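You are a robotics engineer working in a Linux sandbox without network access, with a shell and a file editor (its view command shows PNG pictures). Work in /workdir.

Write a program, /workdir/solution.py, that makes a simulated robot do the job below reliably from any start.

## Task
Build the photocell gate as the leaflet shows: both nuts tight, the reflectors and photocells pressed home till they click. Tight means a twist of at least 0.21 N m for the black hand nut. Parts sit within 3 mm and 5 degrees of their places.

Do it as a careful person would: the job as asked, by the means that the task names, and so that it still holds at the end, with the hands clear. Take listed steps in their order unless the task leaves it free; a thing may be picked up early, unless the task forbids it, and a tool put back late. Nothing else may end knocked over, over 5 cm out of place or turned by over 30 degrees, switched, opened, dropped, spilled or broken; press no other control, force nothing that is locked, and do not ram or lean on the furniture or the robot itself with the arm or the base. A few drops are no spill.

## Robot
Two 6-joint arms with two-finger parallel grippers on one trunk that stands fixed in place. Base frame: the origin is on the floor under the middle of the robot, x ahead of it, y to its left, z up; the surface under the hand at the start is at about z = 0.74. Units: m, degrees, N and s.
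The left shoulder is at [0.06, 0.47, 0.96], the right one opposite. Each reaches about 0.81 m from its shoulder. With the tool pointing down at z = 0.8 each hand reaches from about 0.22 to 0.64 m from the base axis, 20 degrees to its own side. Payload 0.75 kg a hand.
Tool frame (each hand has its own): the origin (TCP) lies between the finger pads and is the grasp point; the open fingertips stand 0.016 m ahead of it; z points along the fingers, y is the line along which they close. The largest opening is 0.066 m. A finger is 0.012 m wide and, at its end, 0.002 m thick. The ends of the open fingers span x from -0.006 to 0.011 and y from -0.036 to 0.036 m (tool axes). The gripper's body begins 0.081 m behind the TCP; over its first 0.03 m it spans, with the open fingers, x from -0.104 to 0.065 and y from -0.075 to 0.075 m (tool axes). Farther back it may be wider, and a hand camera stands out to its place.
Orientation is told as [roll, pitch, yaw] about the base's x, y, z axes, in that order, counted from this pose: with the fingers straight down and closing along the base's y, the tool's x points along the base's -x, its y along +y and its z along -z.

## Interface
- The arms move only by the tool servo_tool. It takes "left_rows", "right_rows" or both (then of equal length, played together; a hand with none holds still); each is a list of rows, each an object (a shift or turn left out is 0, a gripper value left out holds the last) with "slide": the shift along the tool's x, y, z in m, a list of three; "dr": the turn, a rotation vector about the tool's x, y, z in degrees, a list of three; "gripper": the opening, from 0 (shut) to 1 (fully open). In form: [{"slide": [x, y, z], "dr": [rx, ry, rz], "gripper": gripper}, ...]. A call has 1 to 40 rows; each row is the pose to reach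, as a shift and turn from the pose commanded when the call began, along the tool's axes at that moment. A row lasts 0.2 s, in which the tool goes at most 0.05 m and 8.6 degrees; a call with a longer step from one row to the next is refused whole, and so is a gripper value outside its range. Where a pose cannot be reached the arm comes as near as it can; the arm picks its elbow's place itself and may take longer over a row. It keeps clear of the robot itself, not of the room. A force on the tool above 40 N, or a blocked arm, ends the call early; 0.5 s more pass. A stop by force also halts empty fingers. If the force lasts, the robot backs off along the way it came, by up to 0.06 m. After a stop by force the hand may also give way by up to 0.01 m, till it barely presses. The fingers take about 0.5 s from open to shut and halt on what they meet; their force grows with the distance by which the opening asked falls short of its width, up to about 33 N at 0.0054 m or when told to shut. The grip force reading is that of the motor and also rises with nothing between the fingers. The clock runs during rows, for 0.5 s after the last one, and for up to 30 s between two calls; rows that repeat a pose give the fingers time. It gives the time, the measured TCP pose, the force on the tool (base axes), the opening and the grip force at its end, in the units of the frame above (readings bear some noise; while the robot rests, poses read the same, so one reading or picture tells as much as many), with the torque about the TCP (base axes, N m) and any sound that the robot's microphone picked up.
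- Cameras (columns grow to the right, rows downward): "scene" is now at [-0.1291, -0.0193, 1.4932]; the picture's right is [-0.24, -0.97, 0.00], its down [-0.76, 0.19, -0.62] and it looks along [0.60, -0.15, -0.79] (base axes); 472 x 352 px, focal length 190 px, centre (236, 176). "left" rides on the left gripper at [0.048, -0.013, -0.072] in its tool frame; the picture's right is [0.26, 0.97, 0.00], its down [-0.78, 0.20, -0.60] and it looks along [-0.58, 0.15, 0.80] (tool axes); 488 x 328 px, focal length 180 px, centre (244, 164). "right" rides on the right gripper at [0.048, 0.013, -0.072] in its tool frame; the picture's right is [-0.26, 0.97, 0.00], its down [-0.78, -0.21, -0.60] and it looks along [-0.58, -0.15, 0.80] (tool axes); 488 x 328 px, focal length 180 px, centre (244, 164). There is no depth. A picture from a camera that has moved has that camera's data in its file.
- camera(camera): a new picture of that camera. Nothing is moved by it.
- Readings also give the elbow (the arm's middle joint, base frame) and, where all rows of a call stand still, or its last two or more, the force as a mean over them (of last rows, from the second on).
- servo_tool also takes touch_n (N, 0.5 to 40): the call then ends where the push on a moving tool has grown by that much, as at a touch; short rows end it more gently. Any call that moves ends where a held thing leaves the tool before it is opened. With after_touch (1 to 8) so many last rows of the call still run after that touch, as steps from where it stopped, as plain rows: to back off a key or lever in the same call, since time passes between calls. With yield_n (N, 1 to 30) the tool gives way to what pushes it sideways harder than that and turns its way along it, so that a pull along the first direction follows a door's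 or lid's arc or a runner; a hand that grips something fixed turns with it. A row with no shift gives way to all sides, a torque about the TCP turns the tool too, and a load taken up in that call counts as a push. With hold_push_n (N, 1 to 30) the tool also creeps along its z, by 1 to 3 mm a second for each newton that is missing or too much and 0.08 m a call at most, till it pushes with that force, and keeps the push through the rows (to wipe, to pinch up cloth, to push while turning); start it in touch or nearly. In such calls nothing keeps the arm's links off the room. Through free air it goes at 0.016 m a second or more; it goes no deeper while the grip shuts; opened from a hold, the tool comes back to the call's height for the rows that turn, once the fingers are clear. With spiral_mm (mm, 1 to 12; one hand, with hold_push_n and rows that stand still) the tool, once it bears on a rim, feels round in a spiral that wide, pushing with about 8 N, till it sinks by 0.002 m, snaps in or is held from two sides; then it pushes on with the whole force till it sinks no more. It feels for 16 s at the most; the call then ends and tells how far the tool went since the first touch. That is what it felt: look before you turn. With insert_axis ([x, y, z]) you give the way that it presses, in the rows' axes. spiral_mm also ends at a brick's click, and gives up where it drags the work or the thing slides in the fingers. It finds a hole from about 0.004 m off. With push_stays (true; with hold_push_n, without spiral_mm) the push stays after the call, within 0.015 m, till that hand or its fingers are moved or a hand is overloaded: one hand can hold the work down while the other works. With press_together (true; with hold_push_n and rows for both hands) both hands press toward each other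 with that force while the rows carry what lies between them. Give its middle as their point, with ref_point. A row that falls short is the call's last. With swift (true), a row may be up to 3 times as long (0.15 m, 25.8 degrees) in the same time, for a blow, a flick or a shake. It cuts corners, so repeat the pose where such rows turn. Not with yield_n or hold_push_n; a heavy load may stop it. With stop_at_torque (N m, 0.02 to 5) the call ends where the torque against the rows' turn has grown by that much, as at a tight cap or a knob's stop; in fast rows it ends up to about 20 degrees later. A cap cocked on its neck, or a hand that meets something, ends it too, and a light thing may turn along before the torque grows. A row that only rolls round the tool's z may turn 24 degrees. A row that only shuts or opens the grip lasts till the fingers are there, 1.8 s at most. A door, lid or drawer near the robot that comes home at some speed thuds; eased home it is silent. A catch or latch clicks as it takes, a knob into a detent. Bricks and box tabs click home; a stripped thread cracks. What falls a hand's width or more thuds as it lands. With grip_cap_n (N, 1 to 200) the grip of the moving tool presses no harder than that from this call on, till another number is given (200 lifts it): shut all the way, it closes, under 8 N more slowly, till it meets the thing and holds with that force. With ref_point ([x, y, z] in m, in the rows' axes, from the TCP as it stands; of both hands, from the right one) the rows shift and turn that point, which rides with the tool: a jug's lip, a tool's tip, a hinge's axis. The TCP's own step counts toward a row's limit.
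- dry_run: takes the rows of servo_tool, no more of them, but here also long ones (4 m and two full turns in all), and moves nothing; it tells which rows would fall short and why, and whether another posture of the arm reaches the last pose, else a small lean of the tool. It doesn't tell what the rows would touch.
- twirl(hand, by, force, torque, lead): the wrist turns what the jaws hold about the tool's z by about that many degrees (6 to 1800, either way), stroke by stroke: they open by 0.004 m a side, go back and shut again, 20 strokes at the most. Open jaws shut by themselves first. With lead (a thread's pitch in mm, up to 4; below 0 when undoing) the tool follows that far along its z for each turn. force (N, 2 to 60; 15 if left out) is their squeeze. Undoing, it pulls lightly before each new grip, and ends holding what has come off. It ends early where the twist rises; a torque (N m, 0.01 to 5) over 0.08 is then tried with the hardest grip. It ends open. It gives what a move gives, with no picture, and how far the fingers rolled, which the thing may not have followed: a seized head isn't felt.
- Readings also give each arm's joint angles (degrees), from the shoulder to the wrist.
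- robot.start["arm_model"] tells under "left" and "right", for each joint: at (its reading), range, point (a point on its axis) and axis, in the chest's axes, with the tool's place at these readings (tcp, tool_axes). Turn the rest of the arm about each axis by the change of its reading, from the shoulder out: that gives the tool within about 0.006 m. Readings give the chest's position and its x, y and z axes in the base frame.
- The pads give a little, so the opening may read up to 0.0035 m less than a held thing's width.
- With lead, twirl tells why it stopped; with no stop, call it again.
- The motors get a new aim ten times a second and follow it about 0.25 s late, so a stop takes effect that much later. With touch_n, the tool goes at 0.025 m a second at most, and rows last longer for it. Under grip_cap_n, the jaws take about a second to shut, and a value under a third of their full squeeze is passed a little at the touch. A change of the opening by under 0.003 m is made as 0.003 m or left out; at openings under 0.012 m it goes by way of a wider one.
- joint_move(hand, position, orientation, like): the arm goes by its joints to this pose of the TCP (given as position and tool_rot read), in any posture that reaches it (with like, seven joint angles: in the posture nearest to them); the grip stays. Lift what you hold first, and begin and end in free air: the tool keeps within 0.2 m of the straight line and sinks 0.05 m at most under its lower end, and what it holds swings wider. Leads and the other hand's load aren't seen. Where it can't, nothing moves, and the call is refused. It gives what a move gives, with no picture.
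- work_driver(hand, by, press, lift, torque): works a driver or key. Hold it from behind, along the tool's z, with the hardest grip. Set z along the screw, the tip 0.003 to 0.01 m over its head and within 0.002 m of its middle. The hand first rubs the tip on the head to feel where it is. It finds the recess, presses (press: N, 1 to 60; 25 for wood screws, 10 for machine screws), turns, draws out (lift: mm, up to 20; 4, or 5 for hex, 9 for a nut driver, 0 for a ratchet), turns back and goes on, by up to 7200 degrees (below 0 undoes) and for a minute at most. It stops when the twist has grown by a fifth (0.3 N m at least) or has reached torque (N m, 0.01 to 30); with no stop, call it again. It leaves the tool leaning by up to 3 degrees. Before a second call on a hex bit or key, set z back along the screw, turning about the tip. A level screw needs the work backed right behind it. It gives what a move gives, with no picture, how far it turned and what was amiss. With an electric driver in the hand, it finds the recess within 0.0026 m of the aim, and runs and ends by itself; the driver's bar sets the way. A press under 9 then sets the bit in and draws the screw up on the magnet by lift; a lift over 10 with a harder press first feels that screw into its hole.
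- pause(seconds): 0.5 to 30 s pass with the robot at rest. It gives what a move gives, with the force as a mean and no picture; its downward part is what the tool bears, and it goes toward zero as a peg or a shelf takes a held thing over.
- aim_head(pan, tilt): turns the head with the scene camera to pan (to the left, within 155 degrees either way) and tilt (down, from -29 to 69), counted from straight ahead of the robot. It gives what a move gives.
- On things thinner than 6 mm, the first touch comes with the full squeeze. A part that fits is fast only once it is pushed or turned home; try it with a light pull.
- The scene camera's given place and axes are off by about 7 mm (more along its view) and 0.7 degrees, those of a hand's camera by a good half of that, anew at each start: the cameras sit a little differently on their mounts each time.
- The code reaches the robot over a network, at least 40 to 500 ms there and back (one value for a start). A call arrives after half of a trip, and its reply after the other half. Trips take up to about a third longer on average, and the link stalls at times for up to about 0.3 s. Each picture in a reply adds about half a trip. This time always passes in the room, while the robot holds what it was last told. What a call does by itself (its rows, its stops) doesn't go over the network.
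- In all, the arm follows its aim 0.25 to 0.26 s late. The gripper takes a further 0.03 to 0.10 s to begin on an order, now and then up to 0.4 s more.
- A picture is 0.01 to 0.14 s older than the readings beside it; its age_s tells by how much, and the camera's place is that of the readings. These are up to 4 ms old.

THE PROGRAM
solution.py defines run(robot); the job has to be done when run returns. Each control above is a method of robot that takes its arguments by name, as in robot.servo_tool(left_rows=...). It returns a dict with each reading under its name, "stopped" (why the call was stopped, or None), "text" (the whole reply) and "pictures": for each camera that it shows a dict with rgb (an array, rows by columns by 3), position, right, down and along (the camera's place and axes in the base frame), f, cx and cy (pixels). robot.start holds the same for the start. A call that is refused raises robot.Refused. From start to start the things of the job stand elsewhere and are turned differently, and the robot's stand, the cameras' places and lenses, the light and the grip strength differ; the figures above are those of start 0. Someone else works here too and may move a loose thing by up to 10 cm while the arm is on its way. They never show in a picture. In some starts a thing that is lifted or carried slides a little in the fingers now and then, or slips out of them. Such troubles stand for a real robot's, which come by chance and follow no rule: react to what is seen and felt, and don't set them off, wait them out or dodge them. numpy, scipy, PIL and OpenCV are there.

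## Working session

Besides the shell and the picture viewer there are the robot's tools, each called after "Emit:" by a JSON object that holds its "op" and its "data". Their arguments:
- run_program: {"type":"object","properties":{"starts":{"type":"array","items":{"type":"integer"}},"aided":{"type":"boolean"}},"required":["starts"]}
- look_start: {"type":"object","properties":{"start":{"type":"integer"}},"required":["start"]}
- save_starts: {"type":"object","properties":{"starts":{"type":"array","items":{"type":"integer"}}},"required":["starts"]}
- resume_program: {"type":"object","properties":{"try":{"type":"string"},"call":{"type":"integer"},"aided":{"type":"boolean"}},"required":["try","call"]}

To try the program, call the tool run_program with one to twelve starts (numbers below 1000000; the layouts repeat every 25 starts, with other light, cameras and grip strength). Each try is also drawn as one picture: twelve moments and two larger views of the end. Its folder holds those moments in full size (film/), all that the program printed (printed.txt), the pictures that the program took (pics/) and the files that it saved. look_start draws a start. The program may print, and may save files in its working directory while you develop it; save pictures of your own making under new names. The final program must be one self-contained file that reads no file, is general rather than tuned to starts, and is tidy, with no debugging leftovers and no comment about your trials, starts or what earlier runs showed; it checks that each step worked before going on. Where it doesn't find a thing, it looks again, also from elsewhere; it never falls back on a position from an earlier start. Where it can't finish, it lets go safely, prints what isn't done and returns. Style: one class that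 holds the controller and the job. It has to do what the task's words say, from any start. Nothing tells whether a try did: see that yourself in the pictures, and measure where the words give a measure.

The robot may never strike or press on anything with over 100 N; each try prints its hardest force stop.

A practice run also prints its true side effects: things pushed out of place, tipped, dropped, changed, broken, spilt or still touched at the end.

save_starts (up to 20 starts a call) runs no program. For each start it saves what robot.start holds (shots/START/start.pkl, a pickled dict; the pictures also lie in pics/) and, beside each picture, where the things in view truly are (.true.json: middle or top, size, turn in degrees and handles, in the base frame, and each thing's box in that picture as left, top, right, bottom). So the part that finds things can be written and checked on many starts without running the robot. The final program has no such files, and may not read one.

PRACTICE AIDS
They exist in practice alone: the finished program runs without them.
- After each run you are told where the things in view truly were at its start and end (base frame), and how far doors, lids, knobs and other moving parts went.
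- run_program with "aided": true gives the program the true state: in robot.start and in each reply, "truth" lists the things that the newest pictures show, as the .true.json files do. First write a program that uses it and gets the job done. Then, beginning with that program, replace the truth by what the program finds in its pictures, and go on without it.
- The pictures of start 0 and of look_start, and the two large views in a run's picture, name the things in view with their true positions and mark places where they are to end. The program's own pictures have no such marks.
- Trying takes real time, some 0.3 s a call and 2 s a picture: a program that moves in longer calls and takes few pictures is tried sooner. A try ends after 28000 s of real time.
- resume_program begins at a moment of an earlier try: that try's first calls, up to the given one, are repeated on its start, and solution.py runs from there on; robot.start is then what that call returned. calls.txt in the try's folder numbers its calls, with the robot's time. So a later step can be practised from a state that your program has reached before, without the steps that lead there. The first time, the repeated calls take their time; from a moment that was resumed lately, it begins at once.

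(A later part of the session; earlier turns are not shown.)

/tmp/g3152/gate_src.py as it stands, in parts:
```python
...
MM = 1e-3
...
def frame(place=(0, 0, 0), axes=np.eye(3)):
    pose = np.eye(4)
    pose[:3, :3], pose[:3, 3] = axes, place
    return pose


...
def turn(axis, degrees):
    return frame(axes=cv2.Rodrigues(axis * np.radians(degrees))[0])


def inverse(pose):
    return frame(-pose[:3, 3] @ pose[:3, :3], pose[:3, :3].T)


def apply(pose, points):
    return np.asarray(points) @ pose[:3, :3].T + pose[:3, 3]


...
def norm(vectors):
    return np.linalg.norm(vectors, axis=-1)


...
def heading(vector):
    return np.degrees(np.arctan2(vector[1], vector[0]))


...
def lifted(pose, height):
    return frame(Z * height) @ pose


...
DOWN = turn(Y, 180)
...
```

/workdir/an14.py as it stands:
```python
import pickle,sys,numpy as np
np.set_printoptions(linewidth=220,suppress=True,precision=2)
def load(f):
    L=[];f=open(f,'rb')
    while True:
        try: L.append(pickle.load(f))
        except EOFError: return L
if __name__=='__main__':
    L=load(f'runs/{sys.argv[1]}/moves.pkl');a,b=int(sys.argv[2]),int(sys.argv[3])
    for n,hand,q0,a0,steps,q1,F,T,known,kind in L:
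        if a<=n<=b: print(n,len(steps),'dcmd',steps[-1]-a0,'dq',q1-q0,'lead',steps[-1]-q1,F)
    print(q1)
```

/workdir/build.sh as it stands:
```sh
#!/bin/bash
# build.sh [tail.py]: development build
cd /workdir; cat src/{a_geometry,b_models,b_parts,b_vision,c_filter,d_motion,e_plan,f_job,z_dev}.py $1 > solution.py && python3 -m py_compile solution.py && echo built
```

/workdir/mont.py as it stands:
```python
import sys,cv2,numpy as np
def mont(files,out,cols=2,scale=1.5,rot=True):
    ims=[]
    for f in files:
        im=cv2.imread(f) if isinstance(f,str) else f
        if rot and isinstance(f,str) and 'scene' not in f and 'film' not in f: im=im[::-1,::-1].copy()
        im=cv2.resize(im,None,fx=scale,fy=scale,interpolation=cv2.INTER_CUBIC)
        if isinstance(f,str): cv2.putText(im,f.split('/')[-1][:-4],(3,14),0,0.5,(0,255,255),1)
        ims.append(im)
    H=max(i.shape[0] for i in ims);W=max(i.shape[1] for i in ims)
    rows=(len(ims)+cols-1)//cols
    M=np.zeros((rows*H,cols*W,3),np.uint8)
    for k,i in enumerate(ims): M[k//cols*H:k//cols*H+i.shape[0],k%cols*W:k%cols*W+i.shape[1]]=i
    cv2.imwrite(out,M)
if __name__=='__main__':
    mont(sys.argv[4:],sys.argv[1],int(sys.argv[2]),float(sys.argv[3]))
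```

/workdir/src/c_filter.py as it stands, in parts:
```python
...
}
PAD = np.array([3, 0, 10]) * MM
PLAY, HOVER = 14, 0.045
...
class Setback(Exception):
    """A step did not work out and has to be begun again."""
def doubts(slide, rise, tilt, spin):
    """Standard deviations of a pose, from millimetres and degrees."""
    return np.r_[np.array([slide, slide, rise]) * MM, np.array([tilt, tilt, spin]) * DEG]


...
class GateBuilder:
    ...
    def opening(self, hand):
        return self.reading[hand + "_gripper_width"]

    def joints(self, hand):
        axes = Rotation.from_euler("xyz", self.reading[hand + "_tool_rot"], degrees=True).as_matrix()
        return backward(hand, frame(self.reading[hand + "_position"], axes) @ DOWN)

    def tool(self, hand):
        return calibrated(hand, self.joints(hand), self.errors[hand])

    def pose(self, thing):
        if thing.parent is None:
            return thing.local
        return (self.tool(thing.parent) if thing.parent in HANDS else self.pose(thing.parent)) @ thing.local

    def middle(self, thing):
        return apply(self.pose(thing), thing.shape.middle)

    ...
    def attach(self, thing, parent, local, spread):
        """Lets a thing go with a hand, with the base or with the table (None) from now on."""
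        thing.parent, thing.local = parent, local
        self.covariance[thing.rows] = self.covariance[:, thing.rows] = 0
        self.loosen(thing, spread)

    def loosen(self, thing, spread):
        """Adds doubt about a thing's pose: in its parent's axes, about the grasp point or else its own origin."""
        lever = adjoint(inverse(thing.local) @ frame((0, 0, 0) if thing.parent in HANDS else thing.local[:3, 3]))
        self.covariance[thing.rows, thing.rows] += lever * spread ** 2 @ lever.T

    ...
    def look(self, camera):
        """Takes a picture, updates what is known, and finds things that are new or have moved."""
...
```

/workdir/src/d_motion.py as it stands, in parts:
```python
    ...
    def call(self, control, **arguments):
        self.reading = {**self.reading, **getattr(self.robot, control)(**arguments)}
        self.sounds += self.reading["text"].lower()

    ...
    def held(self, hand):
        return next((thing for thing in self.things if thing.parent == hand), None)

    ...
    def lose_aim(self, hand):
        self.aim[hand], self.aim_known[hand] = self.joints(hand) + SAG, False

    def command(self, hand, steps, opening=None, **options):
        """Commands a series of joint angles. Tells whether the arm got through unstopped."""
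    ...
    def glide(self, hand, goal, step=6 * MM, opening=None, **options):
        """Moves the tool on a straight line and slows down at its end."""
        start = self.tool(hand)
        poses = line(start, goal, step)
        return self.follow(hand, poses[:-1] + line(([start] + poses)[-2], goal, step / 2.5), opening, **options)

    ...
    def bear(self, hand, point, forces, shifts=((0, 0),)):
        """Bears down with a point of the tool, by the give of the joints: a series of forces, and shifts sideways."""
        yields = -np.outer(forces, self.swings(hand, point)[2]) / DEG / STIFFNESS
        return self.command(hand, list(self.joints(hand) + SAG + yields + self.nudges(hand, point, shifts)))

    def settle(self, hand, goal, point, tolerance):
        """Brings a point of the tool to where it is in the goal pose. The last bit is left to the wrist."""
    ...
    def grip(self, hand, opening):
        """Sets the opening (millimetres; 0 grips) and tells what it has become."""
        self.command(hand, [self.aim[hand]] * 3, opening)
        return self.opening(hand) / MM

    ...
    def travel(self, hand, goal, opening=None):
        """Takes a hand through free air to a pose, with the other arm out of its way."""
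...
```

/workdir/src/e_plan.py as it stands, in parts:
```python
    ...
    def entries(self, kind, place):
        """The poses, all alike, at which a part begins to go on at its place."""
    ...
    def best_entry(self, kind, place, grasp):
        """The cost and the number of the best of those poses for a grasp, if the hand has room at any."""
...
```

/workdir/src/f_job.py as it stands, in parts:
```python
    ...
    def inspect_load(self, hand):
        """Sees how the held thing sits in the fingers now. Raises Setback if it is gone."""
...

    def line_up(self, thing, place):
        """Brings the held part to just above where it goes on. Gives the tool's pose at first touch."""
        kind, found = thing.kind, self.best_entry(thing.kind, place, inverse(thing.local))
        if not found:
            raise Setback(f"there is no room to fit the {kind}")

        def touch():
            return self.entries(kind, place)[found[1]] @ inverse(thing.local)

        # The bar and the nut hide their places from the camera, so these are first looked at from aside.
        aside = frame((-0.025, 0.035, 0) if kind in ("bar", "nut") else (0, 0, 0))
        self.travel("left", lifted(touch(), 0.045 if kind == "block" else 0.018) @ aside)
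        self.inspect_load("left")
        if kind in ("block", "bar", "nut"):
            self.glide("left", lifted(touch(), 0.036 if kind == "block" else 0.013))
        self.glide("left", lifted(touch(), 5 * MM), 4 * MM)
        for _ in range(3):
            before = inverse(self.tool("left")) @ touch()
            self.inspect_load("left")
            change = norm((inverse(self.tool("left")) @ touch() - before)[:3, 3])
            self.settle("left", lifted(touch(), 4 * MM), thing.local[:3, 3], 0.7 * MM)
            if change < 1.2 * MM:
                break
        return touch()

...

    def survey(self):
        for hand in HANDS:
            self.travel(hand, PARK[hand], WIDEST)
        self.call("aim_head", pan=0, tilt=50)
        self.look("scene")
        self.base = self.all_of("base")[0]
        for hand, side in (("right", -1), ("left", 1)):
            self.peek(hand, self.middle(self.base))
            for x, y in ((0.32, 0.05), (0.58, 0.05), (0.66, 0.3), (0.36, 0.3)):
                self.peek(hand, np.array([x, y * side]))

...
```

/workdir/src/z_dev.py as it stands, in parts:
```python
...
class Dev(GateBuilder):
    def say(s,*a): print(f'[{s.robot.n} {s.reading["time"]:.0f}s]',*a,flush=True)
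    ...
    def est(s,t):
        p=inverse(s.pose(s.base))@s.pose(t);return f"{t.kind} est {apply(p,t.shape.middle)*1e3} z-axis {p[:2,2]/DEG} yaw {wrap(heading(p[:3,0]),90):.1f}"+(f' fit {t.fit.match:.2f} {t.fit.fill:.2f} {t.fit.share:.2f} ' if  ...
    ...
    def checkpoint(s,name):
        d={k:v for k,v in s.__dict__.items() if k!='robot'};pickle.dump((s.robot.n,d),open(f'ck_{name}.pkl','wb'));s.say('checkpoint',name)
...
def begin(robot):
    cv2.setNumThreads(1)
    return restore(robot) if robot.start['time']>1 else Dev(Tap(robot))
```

```bash
cd /workdir; python3 - <<'EOF'
p='src/f_job.py';s=open(p).read()
a=s.index('''    def line_up(''');b=s.index("    def survey(")
s=s[:a]+'''    def touch_pose(self, thing, place, entry):
        return self.entries(thing.kind, place)[entry] @ inverse(thing.local)

    def bring(self, thing, place):
        """Carries the held part to above its place, and tells in which of its like poses it is to go on."""
        found = self.best_entry(thing.kind, place, inverse(thing.local))
        if not found:
            raise Setback(f"there is no room to fit the {thing.kind}")
        height, aside = 0.045 if thing.kind == "block" else 0.018, LOOK_FROM.get(thing.kind, (0, 0, 0))
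        self.travel("left", lifted(self.touch_pose(thing, place, found[1]), height) @ frame(aside))
        self.inspect_load("left")
        if thing.kind in LOOK_FROM:
            self.glide("left", lifted(self.touch_pose(thing, place, found[1]), height - 7 * MM))
        return found[1]

    def line_up(self, thing, place, entry, shift):
        """Holds the part just above where it goes on, shifted sideways. Gives the tool's pose at first touch."""
        touch = frame(shift) @ self.touch_pose(thing, place, entry)
        self.glide("left", lifted(touch, 5 * MM), 4 * MM)
        for _ in range(3):
            before = touch @ inverse(self.tool("left"))
            self.inspect_load("left")
            touch = frame(shift) @ self.touch_pose(thing, place, entry)
            change = norm(apply(touch @ inverse(self.tool("left")) - before, self.middle(thing)))
            self.settle("left", lifted(touch, 4 * MM), thing.local[:3, 3], 0.7 * MM)
            if change < 1.5 * MM:
                break
        return touch

    def feel_in(self, thing, touch, enough):
        """Lowers the held part step by step, with a small circling push where it sticks. Tells whether it has sunk in."""
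        foot, around = thing.local[:3, 3], np.arange(16) * np.pi / 4

        def sunk():
            return (apply(touch, foot) - apply(self.tool("left"), foot))[2]

        self.glide("left", lifted(touch, -1.5 * MM), 2.5 * MM)
        widths = [3 * MM, 1.5 * MM]
        while sunk() < enough:
            before = sunk()
            self.glide("left", lifted(touch, -before - 3.5 * MM), 2.5 * MM)
            if sunk() < min(before + 1.5 * MM, enough):
                if not widths:
                    return False
                self.bear("left", foot, [12], np.r_[widths.pop() * np.c_[np.cos(around), np.sin(around)], np.zeros((2, 2))])
        return True

'''+s[b:]
open(p,'w').write(s)
p='src/c_filter.py';s=open(p).read()
s=s.replace('''PAD = np''','''# Parts that hide their places from the camera, and from how far aside (tool axes) those places are first looked at.
LOOK_FROM = {"bar": (0.06, -0.035, 0), "nut": (-0.03, 0, 0), "block": (0, 0, 0)}
PAD = np''')
open(p,'w').write(s)
EOF
cat > t4.py <<'EOF'
def run(robot):
    g=begin(robot);t=g.held('left');kind=t.kind;place={'bar':0,'nut':-108}[kind]
    for k in range(4 if kind=='bar' else 1):
        e=g.bring(t,place);touch=g.line_up(t,place,e,np.zeros(3));g.look('left');g.say(g.est(t))
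        r=g.feel_in(t,touch,(17 if kind=='bar' else 4)*MM);g.look('left');g.say(r,g.est(t))
        if kind=='bar': g.bear('left',t.local[:3,3],[0]);g.glide('left',lifted(touch,15*MM),4*MM)
    if kind=='nut':
        g.call('pause',seconds=.5);g.checkpoint('on')
        for k in range(6):
            g.call('twirl',hand='left',by=720,lead=1.25,torque=0.3);g.lose_aim('left')
            if t.parent=='left': g.attach(t,g.base,inverse(g.pose(g.base))@g.pose(t),doubts(1,3,1,1))
            g.loosen(t,doubts(.1,3,.1,.1));g.look('left');g.say(g.est(t),'tool',apply(inverse(g.pose(g.base)),g.tool('left')[:3,3])*1e3,g.joints('left'),g.opening('left'))
EOF
./build.sh t4.py
```

```text
built
```

Emit:
{"op": "resume_program", "data": {"try": "014_start11", "call": 409, "aided": true}}

```text
start 11: the program ran to its end; ended at 850 s after 57 calls; force stops 0; side effects: gate bar is still touched; picture: runs/017_start11/film.png
truly, at the start (base frame, m): gate base middle [0.475, 0.045, 0.759], turned -88.0 degrees; gate post middle [0.56, 0.296, 0.816], turned -90.0 degrees; guide block middle [0.487, 0.239, 0.755], turned 149.0 degrees; gate post middle [0.56, 0.244, 0.816], turned -90.0 degrees; guide block middle [0.344, 0.157, 0.755], turned 114.0 degrees; cross bar middle [0.591, 0.072, 0.747], turned -98.0 degrees; black hand nut middle [0.376, -0.057, 0.748], turned -166.0 degrees; black hand nut middle [0.492, -0.205, 0.748], turned -122.0 degrees; barrel photocell middle [0.611, -0.14, 0.785], turned 149.0 degrees; reflector middle [0.534, -0.322, 0.747], turned 129.0 degrees; barrel photocell middle [0.421, -0.251, 0.783], turned -168.0 degrees; reflector middle [0.336, -0.19, 0.747], turned -48.0 degrees; barrel photocell middle [0.552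, -0.173, 0.783], turned 76.0 degrees; reflector middle [0.387, 0.054, 0.747], turned -50.0 degrees
truly, at the end (base frame, m): gate base middle [0.405, 0.424, 0.759], turned -79.0 degrees; gate post middle [0.384, 0.53, 0.825], turned -79.0 degrees; guide block middle [0.384, 0.531, 0.793], turned -79.0 degrees; gate post middle [0.425, 0.318, 0.825], turned 11.0 degrees; guide block middle [0.425, 0.318, 0.793], turned 101.0 degrees; cross bar middle [0.403, 0.426, 0.916], turned -79.0 degrees; black hand nut middle [0.376, -0.057, 0.748], turned -166.0 degrees; black hand nut middle [0.492, -0.205, 0.748], turned -122.0 degrees; barrel photocell middle [0.611, -0.14, 0.785], turned 149.0 degrees; reflector middle [0.395, 0.475, 0.761], turned -113.0 degrees; barrel photocell middle [0.421, -0.251, 0.783], turned -168.0 degrees; reflector middle [0.405, 0.424, 0.761], turned 12.0 degrees; barrel photocell middle [0.552, -0.173, 0.783], turned 76.0 degrees; reflector middle [0.414, 0.373, 0.761], turned -23.0 degrees
restored /workdir/runs/014_start11/ck_bar0.pkl
[415 762s]     settle 1 [0.5 0.6 0. ] -> [ 0.5 -0.2  0.3]
[416 762s] bar est [ -0.    0.5 166.5] z-axis [-0.2  0. ] yaw -0.1 fit 0.91 0.99 0.58 TRUE [  2.2   0.6 167. ] tilt 0 yaw 0
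[421 768s] True bar est [  0.2   0.6 145.8] z-axis [-0.2  0.1] yaw 0.1 fit 0.89 0.99 0.56 TRUE [  2.3   1.6 146. ] tilt 0 yaw 0
[422 770s]     bear 0 w 0 moved [-0.1  0.5 -0.1] foot [  0.8   0.7 138.1] [-0.6, 0.4, -3.4]
[428 781s]     settle 0 [0.4 0.1 1. ] -> [0.4 0.1 1. ]
[429 781s] bar est [ -0.2   0.3 165.7] z-axis [-0.1 -0.1] yaw 0.2 fit 0.90 0.99 0.57 TRUE [  2.3   1.6 166. ] tilt 1 yaw 0
[432 790s]     bear 12 w 2 moved [ 1.  -0.3  0.2] foot [ -1.2  -3.2 156.5] [4.2, -0.6, 12.6]
[434 796s]     bear 12 w 3 moved [ 0.4 -1.4 -0.4] foot [ -2.4  -2.3 155.9] [0.9, 0.4, 12.5]
[436 798s] False bar est [ -1.3  -1.1 163.6] z-axis [0.2 0.9] yaw 0.0 fit 0.88 0.99 0.58 TRUE [  1.   -0.2 164. ] tilt 0 yaw 0
[437 799s]     bear 0 w 0 moved [0.1 0.1 0.2] foot [ -1.3  -1.4 156.3] [-2.0, 1.3, -0.3]
[443 809s]     settle 0 [ 0.5 -0.   0.3] -> [ 0.5 -0.   0.3]
[444 809s] bar est [ -0.1   0.4 166.4] z-axis [-0.2 -0.3] yaw 0.1 fit 0.88 0.98 0.58 TRUE [  2.3   1.6 167. ] tilt 1 yaw 0
[447 818s]     bear 12 w 2 moved [-0.2 -0.4 -0.1] foot [ -1.5  -2.2 156.3] [-1.7, -0.6, 13.5]
[449 824s]     bear 12 w 3 moved [ 0.9 -0.5 -0.2] foot [ -1.9  -4.6 156.2] [3.1, -0.3, 12.9]
[451 826s] False bar est [ -1.6  -2.2 163.9] z-axis [0.1 1. ] yaw -0.1 fit 0.87 0.98 0.58 TRUE [  0.8  -1.2 164. ] tilt 0 yaw 0
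[452 828s]     bear 0 w 0 moved [-0.   0.2  0.2] foot [ -1.3  -2.3 156.5] [-4.6, 1.3, -2.8]
[458 838s]     settle 0 [-0.1  0.3  0.1] -> [-0.1  0.3  0.1]
[459 838s] bar est [ -0.6  -0.1 166.6] z-axis [-0.3 -0.3] yaw 0.3 fit 0.89 0.99 0.58 TRUE [  1.2   0.8 166. ] tilt 1 yaw 0
[464 845s] True bar est [  0.    0.4 145.8] z-axis [-0.1  0.1] yaw -0.0 fit 0.87 0.99 0.56 TRUE [  2.3   1.6 146. ] tilt 1 yaw 0
[465 847s]     bear 0 w 0 moved [-0.3  0.8 -0.1] foot [  0.9   0.5 138.1] [-3.0, 0.9, -3.3]
```

Emit:
{"op": "resume_program", "data": {"try": "014_start3", "call": 452, "aided": true}}

```text
start 3: the program ran to its end; ended at 886 s after 27 calls; force stops 0; side effects: gate bar is still touched; picture: runs/018_start3/film.png
truly, at the start (base frame, m): gate base middle [0.41, 0.052, 0.759], turned -3.0 degrees; gate post middle [0.56, 0.296, 0.816], turned -90.0 degrees; guide block middle [0.262, 0.256, 0.755], turned -24.0 degrees; gate post middle [0.56, 0.244, 0.816], turned -90.0 degrees; guide block middle [0.485, 0.165, 0.755], turned -11.0 degrees; cross bar middle [0.61, 0.059, 0.747], turned -81.0 degrees; black hand nut middle [0.529, -0.119, 0.748], turned 174.0 degrees; black hand nut middle [0.703, -0.182, 0.748], turned 120.0 degrees; barrel photocell middle [0.387, -0.217, 0.783], turned -116.0 degrees; reflector middle [0.445, -0.137, 0.747], turned 144.0 degrees; barrel photocell middle [0.538, -0.043, 0.783], turned -89.0 degrees; reflector middle [0.367, -0.281, 0.747], turned 156.0 degrees; barrel photocell middle [0.527, -0.251, 0.783], turned -87.0 degrees; reflector middle [0.53, -0.301, 0.747], turned -128.0 degrees
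truly, at the end (base frame, m): gate base middle [0.375, 0.257, 0.759], turned 68.0 degrees; gate post middle [0.332, 0.156, 0.826], turned -112.0 degrees; guide block middle [0.415, 0.356, 0.793], turned 68.0 degrees; gate post middle [0.414, 0.356, 0.826], turned -22.0 degrees; guide block middle [0.333, 0.156, 0.793], turned 68.0 degrees; cross bar middle [0.371, 0.255, 0.876], turned -113.0 degrees; black hand nut middle [0.414, 0.354, 0.898], turned 119.0 degrees; black hand nut middle [0.703, -0.182, 0.748], turned 120.0 degrees; barrel photocell middle [0.387, -0.217, 0.783], turned -116.0 degrees; reflector middle [0.394, 0.305, 0.761], turned -163.0 degrees; barrel photocell middle [0.538, -0.043, 0.783], turned -89.0 degrees; reflector middle [0.375, 0.257, 0.761], turned -164.0 degrees; barrel photocell middle [0.527, -0.251, 0.783], turned -87.0 degrees; reflector middle [0.355, 0.208, 0.761], turned -90.0 degrees
restored /workdir/runs/014_start3/ck_nut-108.pkl
[461 759s]     settle 4 [-0.7 -0.2 -1.5] -> [-0.2 -0.2 -1.6]
[462 759s] nut est [-108.5    1.   167.7] z-axis [-0.3 -0.4] yaw 14.8 fit 0.88 0.99 0.78 TRUE [-107.7   -0.4  170. ] tilt 2 yaw 12
[466 763s] True nut est [-108.5    1.9  157.2] z-axis [-0.5 -0.4] yaw 14.8 fit 0.82 0.98 0.78 TRUE [-107.7   -0.4  159. ] tilt 0 yaw 13
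[467 765s] checkpoint on
  [468] twirl: fingers rolled: 241.0 | strokes: 4
[469 831s] nut est [-103.7    2.8  157.6] z-axis [ 3.3 -1.7] yaw 22.4 fit 0.75 1.00 1.00 TRUE [-102.3   -0.4  158. ] tilt 2 yaw -39 tool [-104.9    3.2  158.8] [  17.6   11.6  106.6    1.    64.9 -174.9] 0.0658
  [470] twirl: fingers rolled: 0.0 | strokes: 0 | stopped: the grip shut on nothing
[471 876s] nut est [-104.     2.5  157.2] z-axis [ 3.1 -1.5] yaw 22.2 fit 0.77 1.00 1.00 TRUE [-104.5   -0.2  158. ] tilt 1 yaw -39 tool [-98.2   2.5 153.2] [  18.5   12.5  106.6    0.6   65.  -145.5] 0.0578
  [472] twirl: fingers rolled: 0.0 | strokes: 0 | stopped: the jaws are shut, and hold nothing
[473 878s] nut est [-104.2    2.5  157.4] z-axis [ 3.1 -1.5] yaw 22.0 fit 0.79 1.00 1.00 TRUE [-104.5   -0.2  158. ] tilt 1 yaw -39 tool [-98.8   2.4 153.5] [  18.5   12.5  106.6    0.5   65.  -145.2] 0.0574
  [474] twirl: fingers rolled: 0.0 | strokes: 0 | stopped: the jaws are shut, and hold nothing
[475 881s] nut est [-104.3    2.6  157.5] z-axis [ 3.  -1.4] yaw 22.0 fit 0.73 1.00 1.00 TRUE [-104.9    0.8  158. ] tilt 1 yaw -39 tool [-99.2   2.6 153.6] [  18.4   12.5  106.6    0.4   64.9 -145.1] 0.057
  [476] twirl: fingers rolled: 0.0 | strokes: 0 | stopped: the jaws are shut, and hold nothing
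[477 883s] nut est [-104.3    2.7  157.9] z-axis [ 2.9 -1.5] yaw 21.9 fit 0.76 1.00 1.00 TRUE [-104.5   -0.2  158. ] tilt 1 yaw -39 tool [-99.2   2.6 153.7] [  18.4   12.5  106.6    0.5   64.8 -145.1] 0.0568
  [478] twirl: fingers rolled: 0.0 | strokes: 0 | stopped: the jaws are shut, and hold nothing
[479 886s] nut est [-104.3    2.6  158.2] z-axis [ 3.  -1.6] yaw 21.9 fit 0.79 1.00 1.00 TRUE [-104.5   -0.2  158. ] tilt 1 yaw -39 tool [-99.4   2.5 153.8] [  18.4   12.5  106.6    0.4   65.  -144.6] 0.0562
```

```bash
cd /workdir; ls runs | tail -5; tail -15 runs/018_start3/calls.txt; python3 -c "
from an14 import load
L=load('runs/018_start3/replies.pkl')
for n,k,r in L:
    if n=='twirl': print(k);print(r['text'][:900]);print('--');break
"
```

```text
014_start5
015_start11
016_start3
017_start11
018_start3
465 763.1 s servo_tool
466 763.2 s camera
467 764.6 s pause
468 830.8 s twirl
469 830.9 s camera
470 875.7 s twirl
471 875.8 s camera
472 878.2 s twirl
473 878.3 s camera
474 880.8 s twirl
475 880.9 s camera
476 883.4 s twirl
477 883.5 s camera
478 886.0 s twirl
479 886.1 s camera
{'hand': 'left', 'by': 720, 'lead': 1.25, 'torque': 0.3}
time: 830.8
left_position: [0.4142, 0.3547, 0.9011]
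left_tool_rot: [0.6, -3.1, 168.0]
left_ft_force: [4.2, 1.3, 4.2]
left_mean force: [4.05, 0.67, 3.45]
left_torque: [0.01, 0.01, 0.08]
left_gripper_width: 0.0658
left_grasp_force: 0.0
left_joint angles: [17.6, 11.5, 0.0, 106.6, 1.0, 64.8, -174.9]
left_elbow: [0.173, 0.434, 1.242]
right_position: [0.2938, -0.4557, 1.0325]
right_tool_rot: [-1.4, -2.9, 0.2]
right_ft_force: [0.3, -0.4, -0.1]
right_mean force: [0.45, -0.24, 0.07]
right_torque: [-0.04, 0.0, 0.0]
right_gripper_width: 0.066
right_grasp_force: 0.2
right_joint angles: [4.9, -25.4, 0.0, 120.0, -1.6, 82.6, 4.8]
right_elbow: [-0.0138, -0.4761, 1.257]
chest position: [-0.0002, 0.0001, 0.9601]
chest axes: [[1.0, 0.0, 0.0], [0.0, 1.0, 0.0], [0.0, 0.0, 1.0]]
head pan, tilt: [-0.1, 50.0]
fingers rolled: 241.0
strokes: 4
--
```

View /workdir/runs/018_start3/film.png

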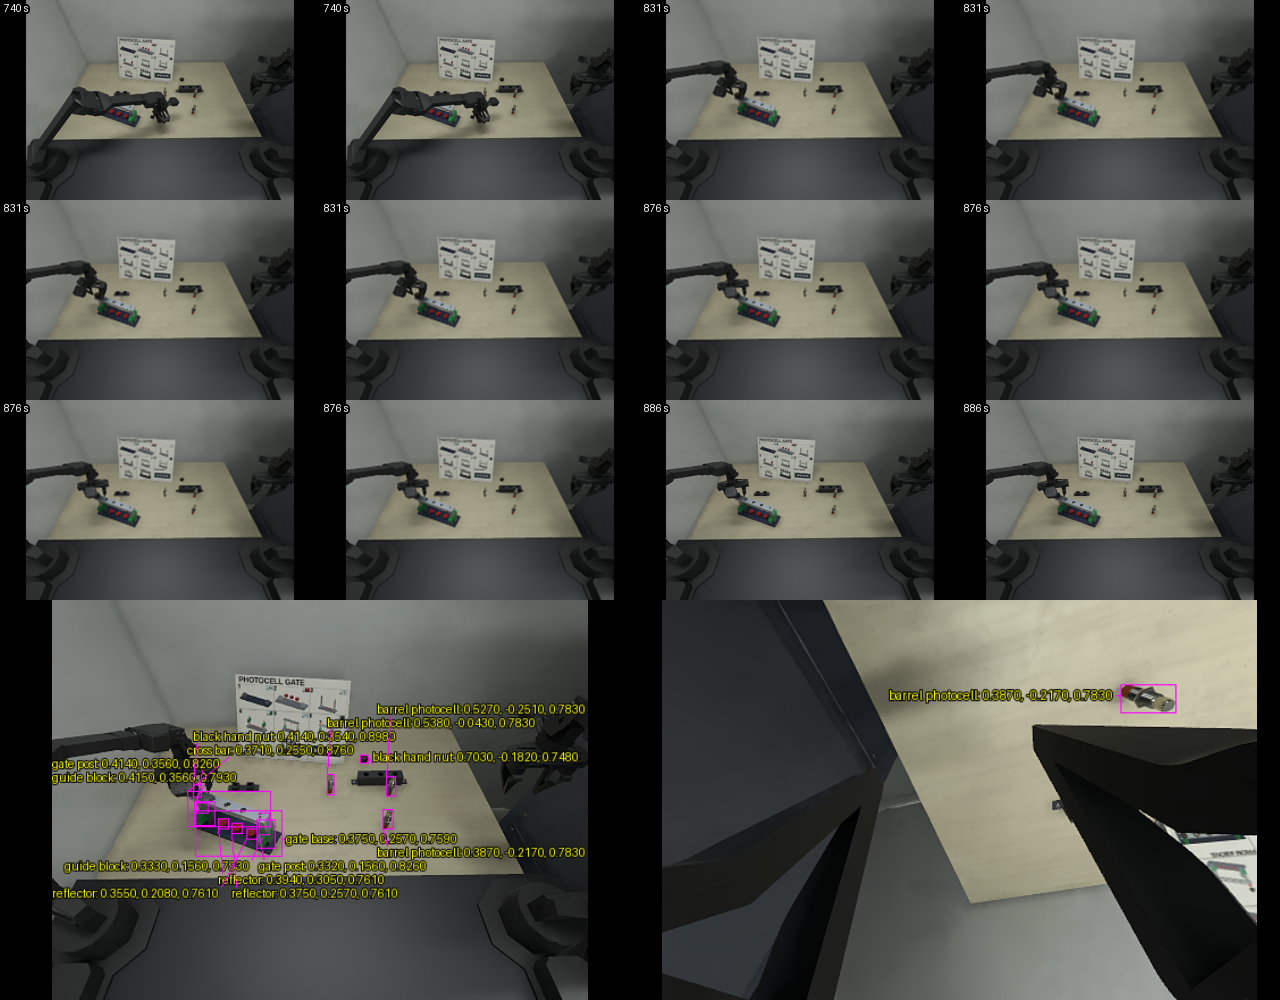

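```bash
cd /workdir; ls runs/017_start11/seen; python3 -c "
from mont import *
import glob
f=sorted(glob.glob('runs/017_start11/seen/*.jpg'))
mont([f[0],f[3]],'/tmp/m.png',1,1.5,False)"; grep "bar" runs/014_start11/printed.txt | head -8 | cut -c1-200
```

```text
0411.jpg
0414.jpg
0416.jpg
0421.jpg
0425.jpg
0428.jpg
0429.jpg
0436.jpg
0440.jpg
0443.jpg
0444.jpg
0451.jpg
0455.jpg
0458.jpg
0459.jpg
0464.jpg
[368 677s] tow bar (594,85,739 y83 t0) 7.9 ('left', '(485,94,739 y127 t0)', [])
[396 724s] pick left bar (484,92,739 y128 t0) lean 0
[409 746s] checkpoint bar0
[417 761s] bar est [ -0.1  -0.4 166.4] z-axis [-0.  0.] yaw -0.1 fit 0.91 0.99 0.57 TRUE [  2.2   0.6 167. ] tilt 0 yaw 0
[419 764s] probe sunk -1.4 [3.8, -0.4, 19.1] [0.22, 0.34, 0.0] bar est [ -1.5  -4.9 164.1] z-axis [0.5 2.1] yaw 0.1 fit 0.75 0.97 0.57 TRUE [  1.2  -4.3 164. ] tilt 2 yaw 0
[421 766s] bear sunk -1.6 [3.9, -0.7, 13.6] [0.04, 0.28, 0.07] bar est [ -1.4  -4.9 164.3] z-axis [0.4 2.1] yaw 0.1 fit 0.76 0.98 0.57 TRUE [  1.2  -4.3 164. ] tilt 2 yaw 0
[432 781s] bar est [ -0.4  -0.1 166. ] z-axis [-0.  -0.3] yaw -0.0 fit 0.88 0.99 0.58 TRUE [  2.2   0.6 166. ] tilt 1 yaw 0
[434 785s] probe sunk -1.4 [3.0, 0.0, 20.1] [0.15, 0.36, 0.13] bar est [ -0.9  -6.2 164.1] z-axis [0.1 2. ] yaw -0.1 fit 0.81 0.99 0.58 TRUE [  1.   -5.3 164. ] tilt 1 yaw 0
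```

View /tmp/m.png

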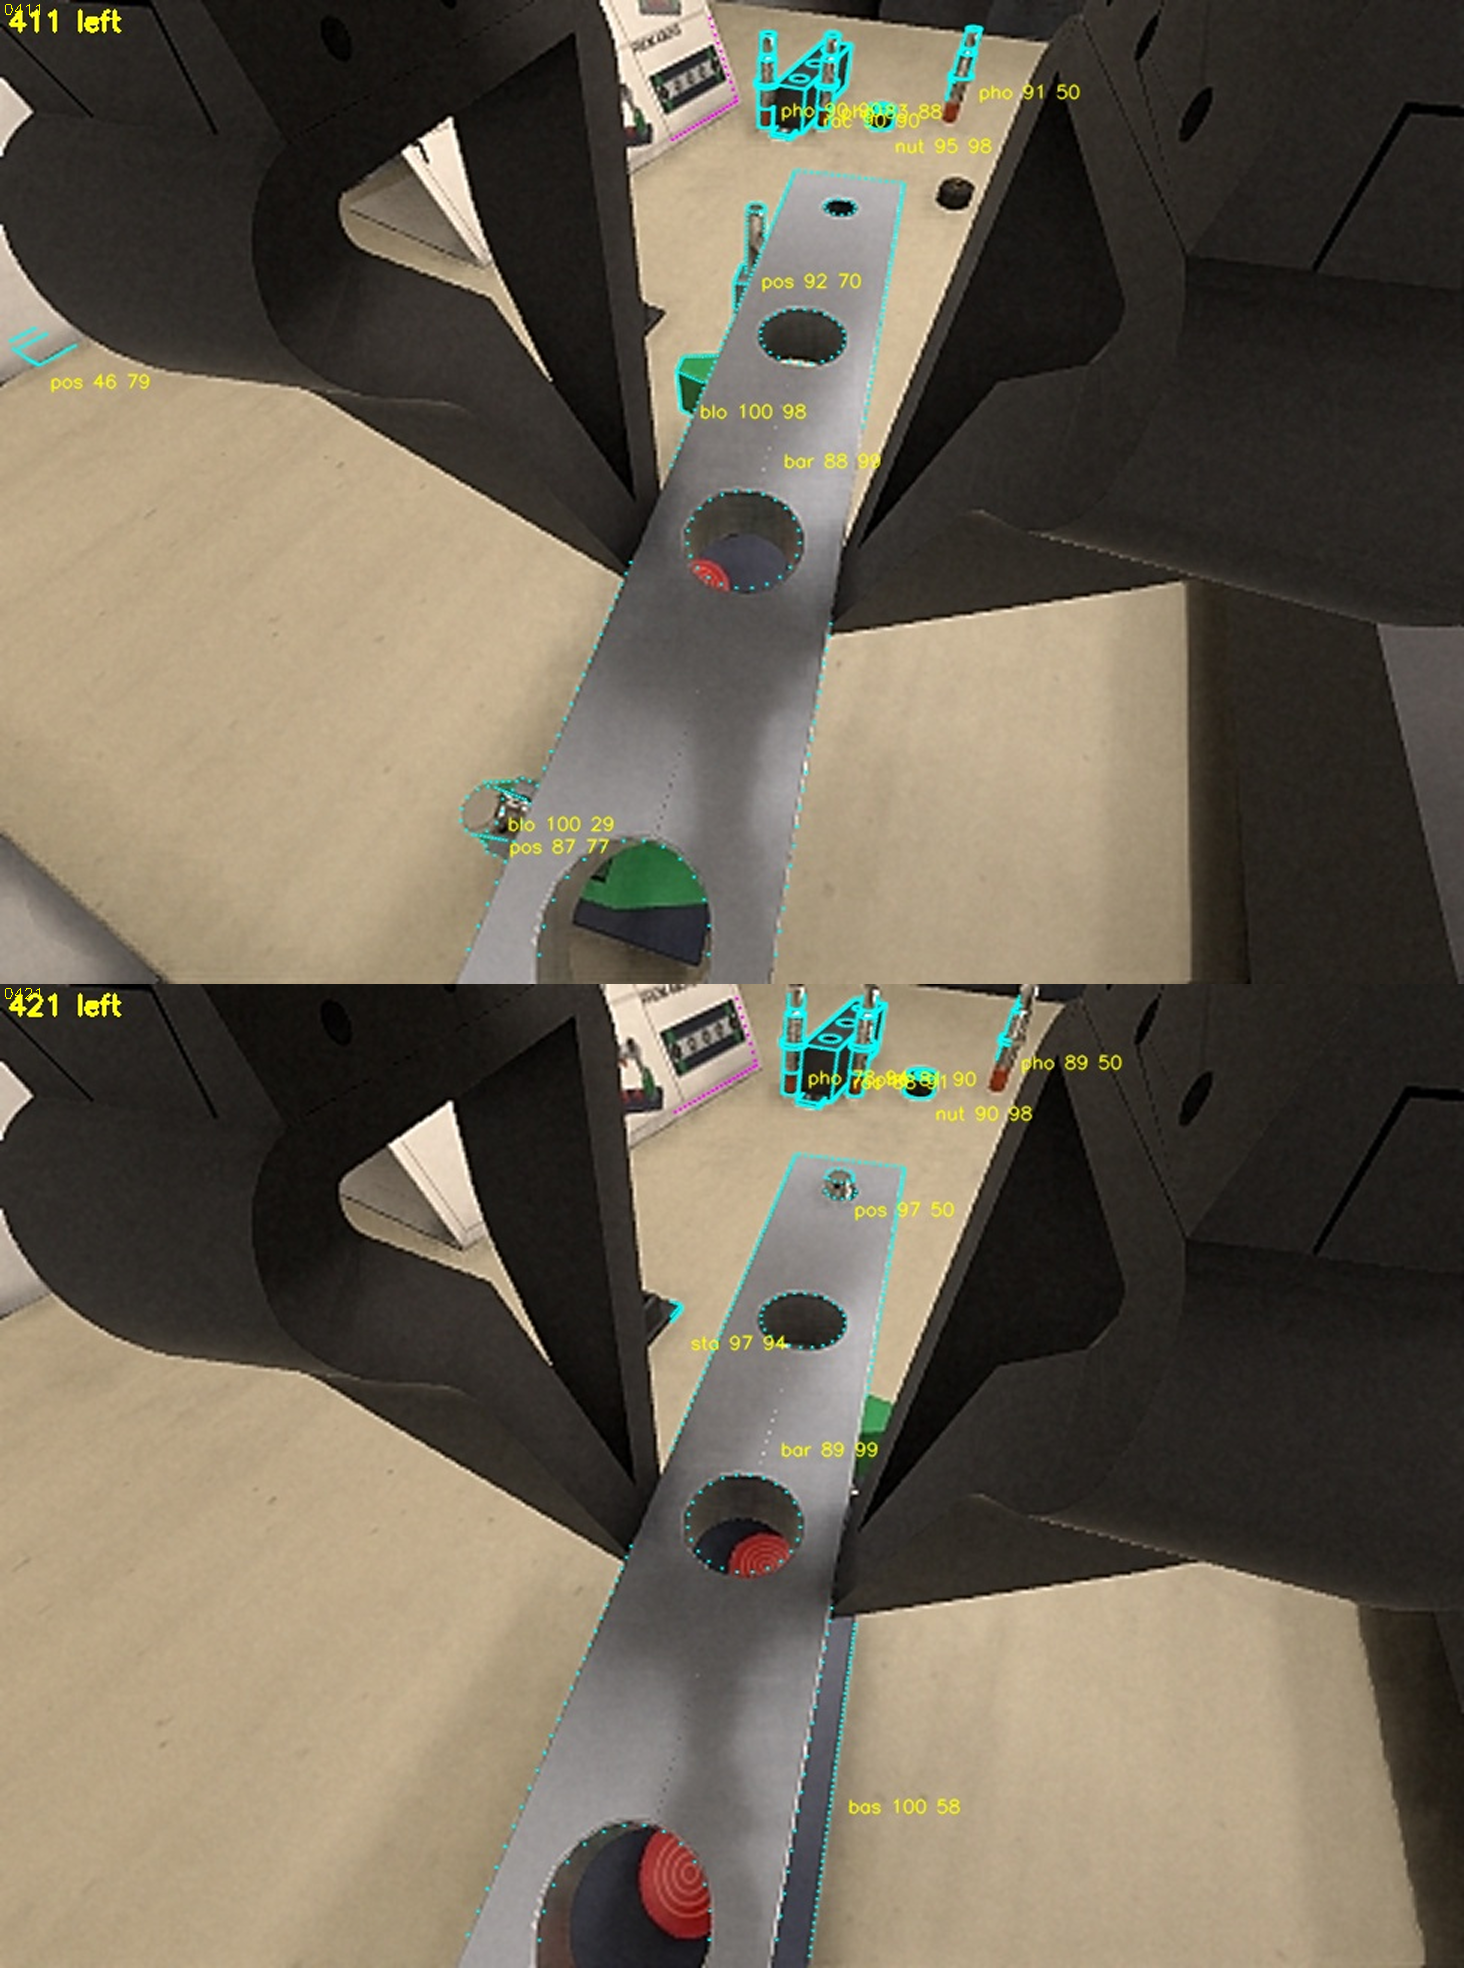

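```bash
cd /workdir; python3 -c "
from an14 import load
import numpy as np
for run,n0 in (('017_start11',409),('018_start3',452)):
  L=load(f'runs/{run}/replies.pkl')
  for n,(name,k,r) in enumerate(L):
    if name=='camera':
        T=r['truth'];print(n+n0,[(t['name'][-4:],[round(c*1e3) for c in t['centre']],t['yaw'],t['tilt']) for t in T if t['name'] in ('gate base','gate post','cross bar')])
" | cut -c1-220; grep -A3 "pick left bar" runs/014_start11/printed.txt
```

```text
411 [('base', [405, 424, 759], -79.0, 0), ('post', [384, 530, 825], -79.0, 0), ('post', [425, 318, 825], 11.0, 0), (' bar', [357, 479, 924], -80.0, 0)]
414 [('base', [405, 424, 759], -79.0, 0), ('post', [425, 318, 825], 11.0, 0), (' bar', [403, 425, 907], -79.0, 0)]
416 [('base', [405, 424, 759], -79.0, 0), ('post', [425, 318, 825], 11.0, 0), (' bar', [404, 426, 907], -79.0, 0)]
421 [('base', [405, 424, 759], -79.0, 0), ('post', [424, 319, 826], 11.0, 1), (' bar', [403, 426, 886], -79.0, 0)]
425 [('base', [405, 424, 759], -79.0, 0), ('post', [384, 530, 825], -79.0, 0), ('post', [425, 318, 825], 11.0, 0), (' bar', [358, 478, 922], -79.0, 0)]
428 [('base', [405, 424, 759], -79.0, 0), ('post', [425, 318, 825], 11.0, 0), (' bar', [403, 426, 906], -79.0, 1)]
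429 [('base', [405, 424, 759], -79.0, 0), ('post', [425, 318, 825], 11.0, 0), (' bar', [403, 426, 906], -79.0, 1)]
436 [('base', [405, 424, 759], -79.0, 0), ('post', [426, 318, 825], 11.0, 1), (' bar', [405, 425, 904], -79.0, 0)]
440 [('base', [405, 424, 759], -79.0, 0), ('post', [384, 530, 825], -79.0, 0), ('post', [425, 318, 825], 11.0, 0), (' bar', [359, 478, 922], -79.0, 0)]
443 [('base', [405, 424, 759], -79.0, 0), ('post', [425, 318, 825], 11.0, 0), (' bar', [403, 426, 907], -79.0, 1)]
444 [('base', [405, 424, 759], -79.0, 0), ('post', [425, 318, 825], 11.0, 0), (' bar', [403, 426, 907], -79.0, 1)]
451 [('base', [405, 424, 759], -79.0, 0), ('post', [426, 318, 825], 11.0, 1), (' bar', [406, 425, 904], -79.0, 0)]
455 [('base', [405, 424, 759], -79.0, 0), ('post', [384, 530, 825], -79.0, 0), ('post', [425, 318, 825], 11.0, 0), (' bar', [359, 478, 922], -79.0, 0)]
458 [('base', [405, 424, 759], -79.0, 0), ('post', [425, 318, 825], 11.0, 0), (' bar', [404, 425, 907], -79.0, 1)]
459 [('base', [405, 424, 759], -79.0, 0), ('post', [425, 318, 825], 11.0, 0), (' bar', [404, 425, 906], -79.0, 1)]
464 [('base', [405, 424, 759], -79.0, 0), ('post', [424, 319, 826], 11.0, 1), (' bar', [403, 426, 886], -79.0, 1)]
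454 [('base', [375, 257, 759], 68.0, 0), ('post', [335, 156, 825], -112.0, 0), ('post', [415, 357, 825], -22.0, 0), (' bar', [375, 257, 875], -112.0, 0)]
457 [('base', [375, 257, 759], 68.0, 0), ('post', [335, 156, 825], -112.0, 0), (' bar', [375, 257, 875], -112.0, 0)]
462 [('base', [375, 257, 759], 68.0, 0), ('post', [335, 156, 825], -112.0, 0), (' bar', [375, 257, 875], -112.0, 0)]
466 [('base', [375, 257, 759], 68.0, 0), ('post', [335, 156, 825], -112.0, 0), (' bar', [375, 257, 875], -112.0, 0)]
469 [('base', [375, 257, 759], 68.0, 0), ('post', [333, 154, 826], -112.0, 2), ('post', [414, 355, 826], -22.0, 2), (' bar', [373, 252, 876], -112.0, 1)]
471 [('base', [375, 257, 759], 68.0, 0), ('post', [332, 156, 826], -112.0, 3), ('post', [414, 356, 826], -22.0, 1), (' bar', [371, 255, 876], -113.0, 0)]
473 [('base', [375, 257, 759], 68.0, 0), ('post', [332, 156, 826], -112.0, 3), ('post', [414, 356, 826], -22.0, 1), (' bar', [371, 255, 876], -113.0, 0)]
475 [('base', [375, 257, 759], 68.0, 0), ('post', [332, 156, 826], -112.0, 3), ('post', [415, 356, 826], -22.0, 1), (' bar', [371, 255, 876], -113.0, 1)]
477 [('base', [375, 257, 759], 68.0, 0), ('post', [332, 156, 826], -112.0, 3), ('post', [415, 355, 826], -22.0, 1), (' bar', [371, 255, 876], -113.0, 0)]
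479 [('base', [375, 257, 759], 68.0, 0), ('post', [332, 156, 826], -112.0, 3), ('post', [414, 356, 826], -22.0, 1), (' bar', [371, 255, 876], -113.0, 1)]
[396 724s] pick left bar (484,92,739 y128 t0) lean 0
[408 744s]   holds 31.6 in hand off [-1.3 -0.1 -3.4 -0.2 -1.1  0. ] 0.86 0.97
[409 746s] checkpoint bar0
[416 761s]     settle True 3 [1.2 0.5 1. ] -> [-0.4 -0.2 -0.2]
```

```bash
cd /workdir; cat > t5.py <<'EOF'
def run(robot):
    g=begin(robot);t=g.held('left');J=np.eye(6)[5];H='left'
    def rep(w): g.say(w,'j6 %.1f lag %.2f'%(g.joints(H)[5],g.aim[H][5]-g.joints(H)[5]),'T',g.reading['left_torque'],'F',g.reading['left_ft_force'],'grip',g.reading['left_grasp_force'],'%.1f'%(g.opening(H)*1e3),'pad',apply(inverse(g.pose(g.base))@g.tool(H),Z*10*MM)*1e3)
    def roll_to(j,**o): return g.command(H,[g.aim[H]+J*(j-g.aim[H][5])]*2,**o)
    rep('start');roll_to(-160);rep('turned')
    g.grip(H,46);g.attach(t,g.base,inverse(g.pose(g.base))@g.pose(t),doubts(1,1,1,1))
    for k in range(10):
        roll_to(160);g.loosen(t,doubts(.3,1.5,.1,.1));g.look(H);g.say(g.est(t))
        spin=heading(g.tool(H)[:3,1])-90
        goal=frame(apply(g.pose(t),Z*13*MM))@turn(Z,spin)@DOWN@frame(-Z*10*MM)
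        g.settle(H,goal,Z*10*MM,1.2*MM)
        g.command(H,[g.aim[H]]*6,0,grip_cap_n=8);rep('gripped')
        roll_to(-160);rep('turned')
        if g.aim[H][5]-g.joints(H)[5]<-0.8: break
        g.grip(H,46)
    g.grip(H,46);roll_to(100);g.loosen(t,doubts(.3,1.5,.1,.1));g.look(H);g.say(g.est(t));g.call('pause',seconds=.5);g.checkpoint('down')
    g.command(H,[g.aim[H]]*4,0,grip_cap_n=200);rep('gripped')
    for k in range(22):
        roll_to(g.aim[H][5]-(1.5 if k<10 else 5));rep('step')
    g.grip(H,46);g.glide(H,lifted(g.tool(H),.04));g.look(H);g.say(g.est(t),g.est(g.fitted['bar',0]))
EOF
./build.sh t5.py
```

```text
built
```

Emit:
{"op": "resume_program", "data": {"try": "018_start3", "call": 467, "aided": true}}

```text
start 3: the program crashed; ended at 771 s after 3 calls; force stops 0; side effects: none; picture: runs/019_start3/film.png
truly, at the start (base frame, m): gate base middle [0.41, 0.052, 0.759], turned -3.0 degrees; gate post middle [0.56, 0.296, 0.816], turned -90.0 degrees; guide block middle [0.262, 0.256, 0.755], turned -24.0 degrees; gate post middle [0.56, 0.244, 0.816], turned -90.0 degrees; guide block middle [0.485, 0.165, 0.755], turned -11.0 degrees; cross bar middle [0.61, 0.059, 0.747], turned -81.0 degrees; black hand nut middle [0.529, -0.119, 0.748], turned 174.0 degrees; black hand nut middle [0.703, -0.182, 0.748], turned 120.0 degrees; barrel photocell middle [0.387, -0.217, 0.783], turned -116.0 degrees; reflector middle [0.445, -0.137, 0.747], turned 144.0 degrees; barrel photocell middle [0.538, -0.043, 0.783], turned -89.0 degrees; reflector middle [0.367, -0.281, 0.747], turned 156.0 degrees; barrel photocell middle [0.527, -0.251, 0.783], turned -87.0 degrees; reflector middle [0.53, -0.301, 0.747], turned -128.0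 degrees
truly, at the end (base frame, m): gate base middle [0.375, 0.257, 0.759], turned 68.0 degrees; gate post middle [0.335, 0.156, 0.825], turned -112.0 degrees; guide block middle [0.415, 0.357, 0.793], turned 68.0 degrees; gate post middle [0.415, 0.357, 0.825], turned -23.0 degrees; guide block middle [0.334, 0.156, 0.793], turned 68.0 degrees; cross bar middle [0.375, 0.257, 0.875], turned -112.0 degrees; black hand nut middle [0.415, 0.357, 0.898], turned 113.0 degrees; black hand nut middle [0.703, -0.182, 0.748], turned 120.0 degrees; barrel photocell middle [0.387, -0.217, 0.783], turned -116.0 degrees; reflector middle [0.394, 0.305, 0.761], turned -163.0 degrees; barrel photocell middle [0.538, -0.043, 0.783], turned -89.0 degrees; reflector middle [0.375, 0.257, 0.761], turned -164.0 degrees; barrel photocell middle [0.527, -0.251, 0.783], turned -87.0 degrees; reflector middle [0.355, 0.208, 0.761], turned -90.0 degrees
restored /workdir/runs/018_start3/ck_on.pkl
[467 765s] start j6 86.2 lag 0.54 T [0.01, 0.17, -0.06] F [0.8, 0.6, 5.7] grip 27.1 28.2 pad [-108.2    1.5  156.8]
[468 769s] turned j6 -159.6 lag -0.45 T [-0.12, -0.03, 0.17] F [3.3, -0.8, 2.8] grip 25.3 27.4 pad [-106.4    1.9  155.9]
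Traceback (most recent call last):
  File "solution.py", line 1477, in run
    roll_to(160);g.loosen(t,doubts(.3,1.5,.1,.1));g.look(H);g.say(g.est(t))
    ~~~~~~~^^^^^
  File "solution.py", line 1473, in roll_to
    def roll_to(j,**o): return g.command(H,[g.aim[H]+J*(j-g.aim[H][5])]*2,**o)
                               ~~~~~~~~~^^^^^^^^^^^^^^^^^^^^^^^^^^^^^^^^^^^^^^
  File "solution.py", line 1451, in command
    q0=s.joints(hand);a0=s.aim[hand];r=super().command(hand,steps,opening,**o)
                                       ~~~~~~~~~~~~~~~^^^^^^^^^^^^^^^^^^^^^^^^
  File "solution.py", line 908, in command
    if not self.send(hand, [dict(slide=change[:3].tolist(), dr=np.degrees(change[3:]).tolist(), **grip)
           ~~~~~~~~~^^^^^^^^^^^^^^^^^^^^^^^^^^^^^^^^^^^^^^^^^^^^^^^^^^^^^^^^^^^^^^^^^^^^^^^^^^^^^^^^^^^
  File "solution.py", line 889, in send
    self.call("servo_tool", **{hand + "_rows": rows}, **options)
    ~~~~~~~~~^^^^^^^^^^^^^^^^^^^^^^^^^^^^^^^^^^^^^^^^^^^^^^^^^^^
  File "solution.py", line 860, in call
    self.reading = {**self.reading, **getattr(self.robot, control)(**arguments)}
                                      ~~~~~~~~~~~~~~~~~~~~~~~~~~~~^^^^^^^^^^^^^
  File "solution.py", line 1406, in f
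    s.n+=1;r=getattr(s.r,name)(**k);pickle.dump((name,k,r),s.log);s.log.flush()
             ~~~~~~~~~~~~~~~~~^^^^^
Refused: row 1 steps farther than a row can; nothing moved
```

```bash
cd /workdir; cut -c1-200 runs/019_start3/printed.txt
```

```text
restored /workdir/runs/018_start3/ck_on.pkl
[467 765s] start j6 86.2 lag 0.54 T [0.01, 0.17, -0.06] F [0.8, 0.6, 5.7] grip 27.1 28.2 pad [-108.2    1.5  156.8]
[468 769s] turned j6 -159.6 lag -0.45 T [-0.12, -0.03, 0.17] F [3.3, -0.8, 2.8] grip 25.3 27.4 pad [-106.4    1.9  155.9]
Traceback (most recent call last):
  File "solution.py", line 1477, in run
    roll_to(160);g.loosen(t,doubts(.3,1.5,.1,.1));g.look(H);g.say(g.est(t))
    ~~~~~~~^^^^^
  File "solution.py", line 1473, in roll_to
    def roll_to(j,**o): return g.command(H,[g.aim[H]+J*(j-g.aim[H][5])]*2,**o)
                               ~~~~~~~~~^^^^^^^^^^^^^^^^^^^^^^^^^^^^^^^^^^^^^^
  File "solution.py", line 1451, in command
    q0=s.joints(hand);a0=s.aim[hand];r=super().command(hand,steps,opening,**o)
                                       ~~~~~~~~~~~~~~~^^^^^^^^^^^^^^^^^^^^^^^^
  File "solution.py", line 908, in command
    if not self.send(hand, [dict(slide=change[:3].tolist(), dr=np.degrees(change[3:]).tolist(), **grip)
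           ~~~~~~~~~^^^^^^^^^^^^^^^^^^^^^^^^^^^^^^^^^^^^^^^^^^^^^^^^^^^^^^^^^^^^^^^^^^^^^^^^^^^^^^^^^^^
  File "solution.py", line 889, in send
    self.call("servo_tool", **{hand + "_rows": rows}, **options)
    ~~~~~~~~~^^^^^^^^^^^^^^^^^^^^^^^^^^^^^^^^^^^^^^^^^^^^^^^^^^^
  File "solution.py", line 860, in call
    self.reading = {**self.reading, **getattr(self.robot, control)(**arguments)}
                                      ~~~~~~~~~~~~~~~~~~~~~~~~~~~~^^^^^^^^^^^^^
  File "solution.py", line 1406, in f
    s.n+=1;r=getattr(s.r,name)(**k);pickle.dump((name,k,r),s.log);s.log.flush()
             ~~~~~~~~~~~~~~~~~^^^^^
Refused: row 1 steps farther than a row can; nothing moved
```

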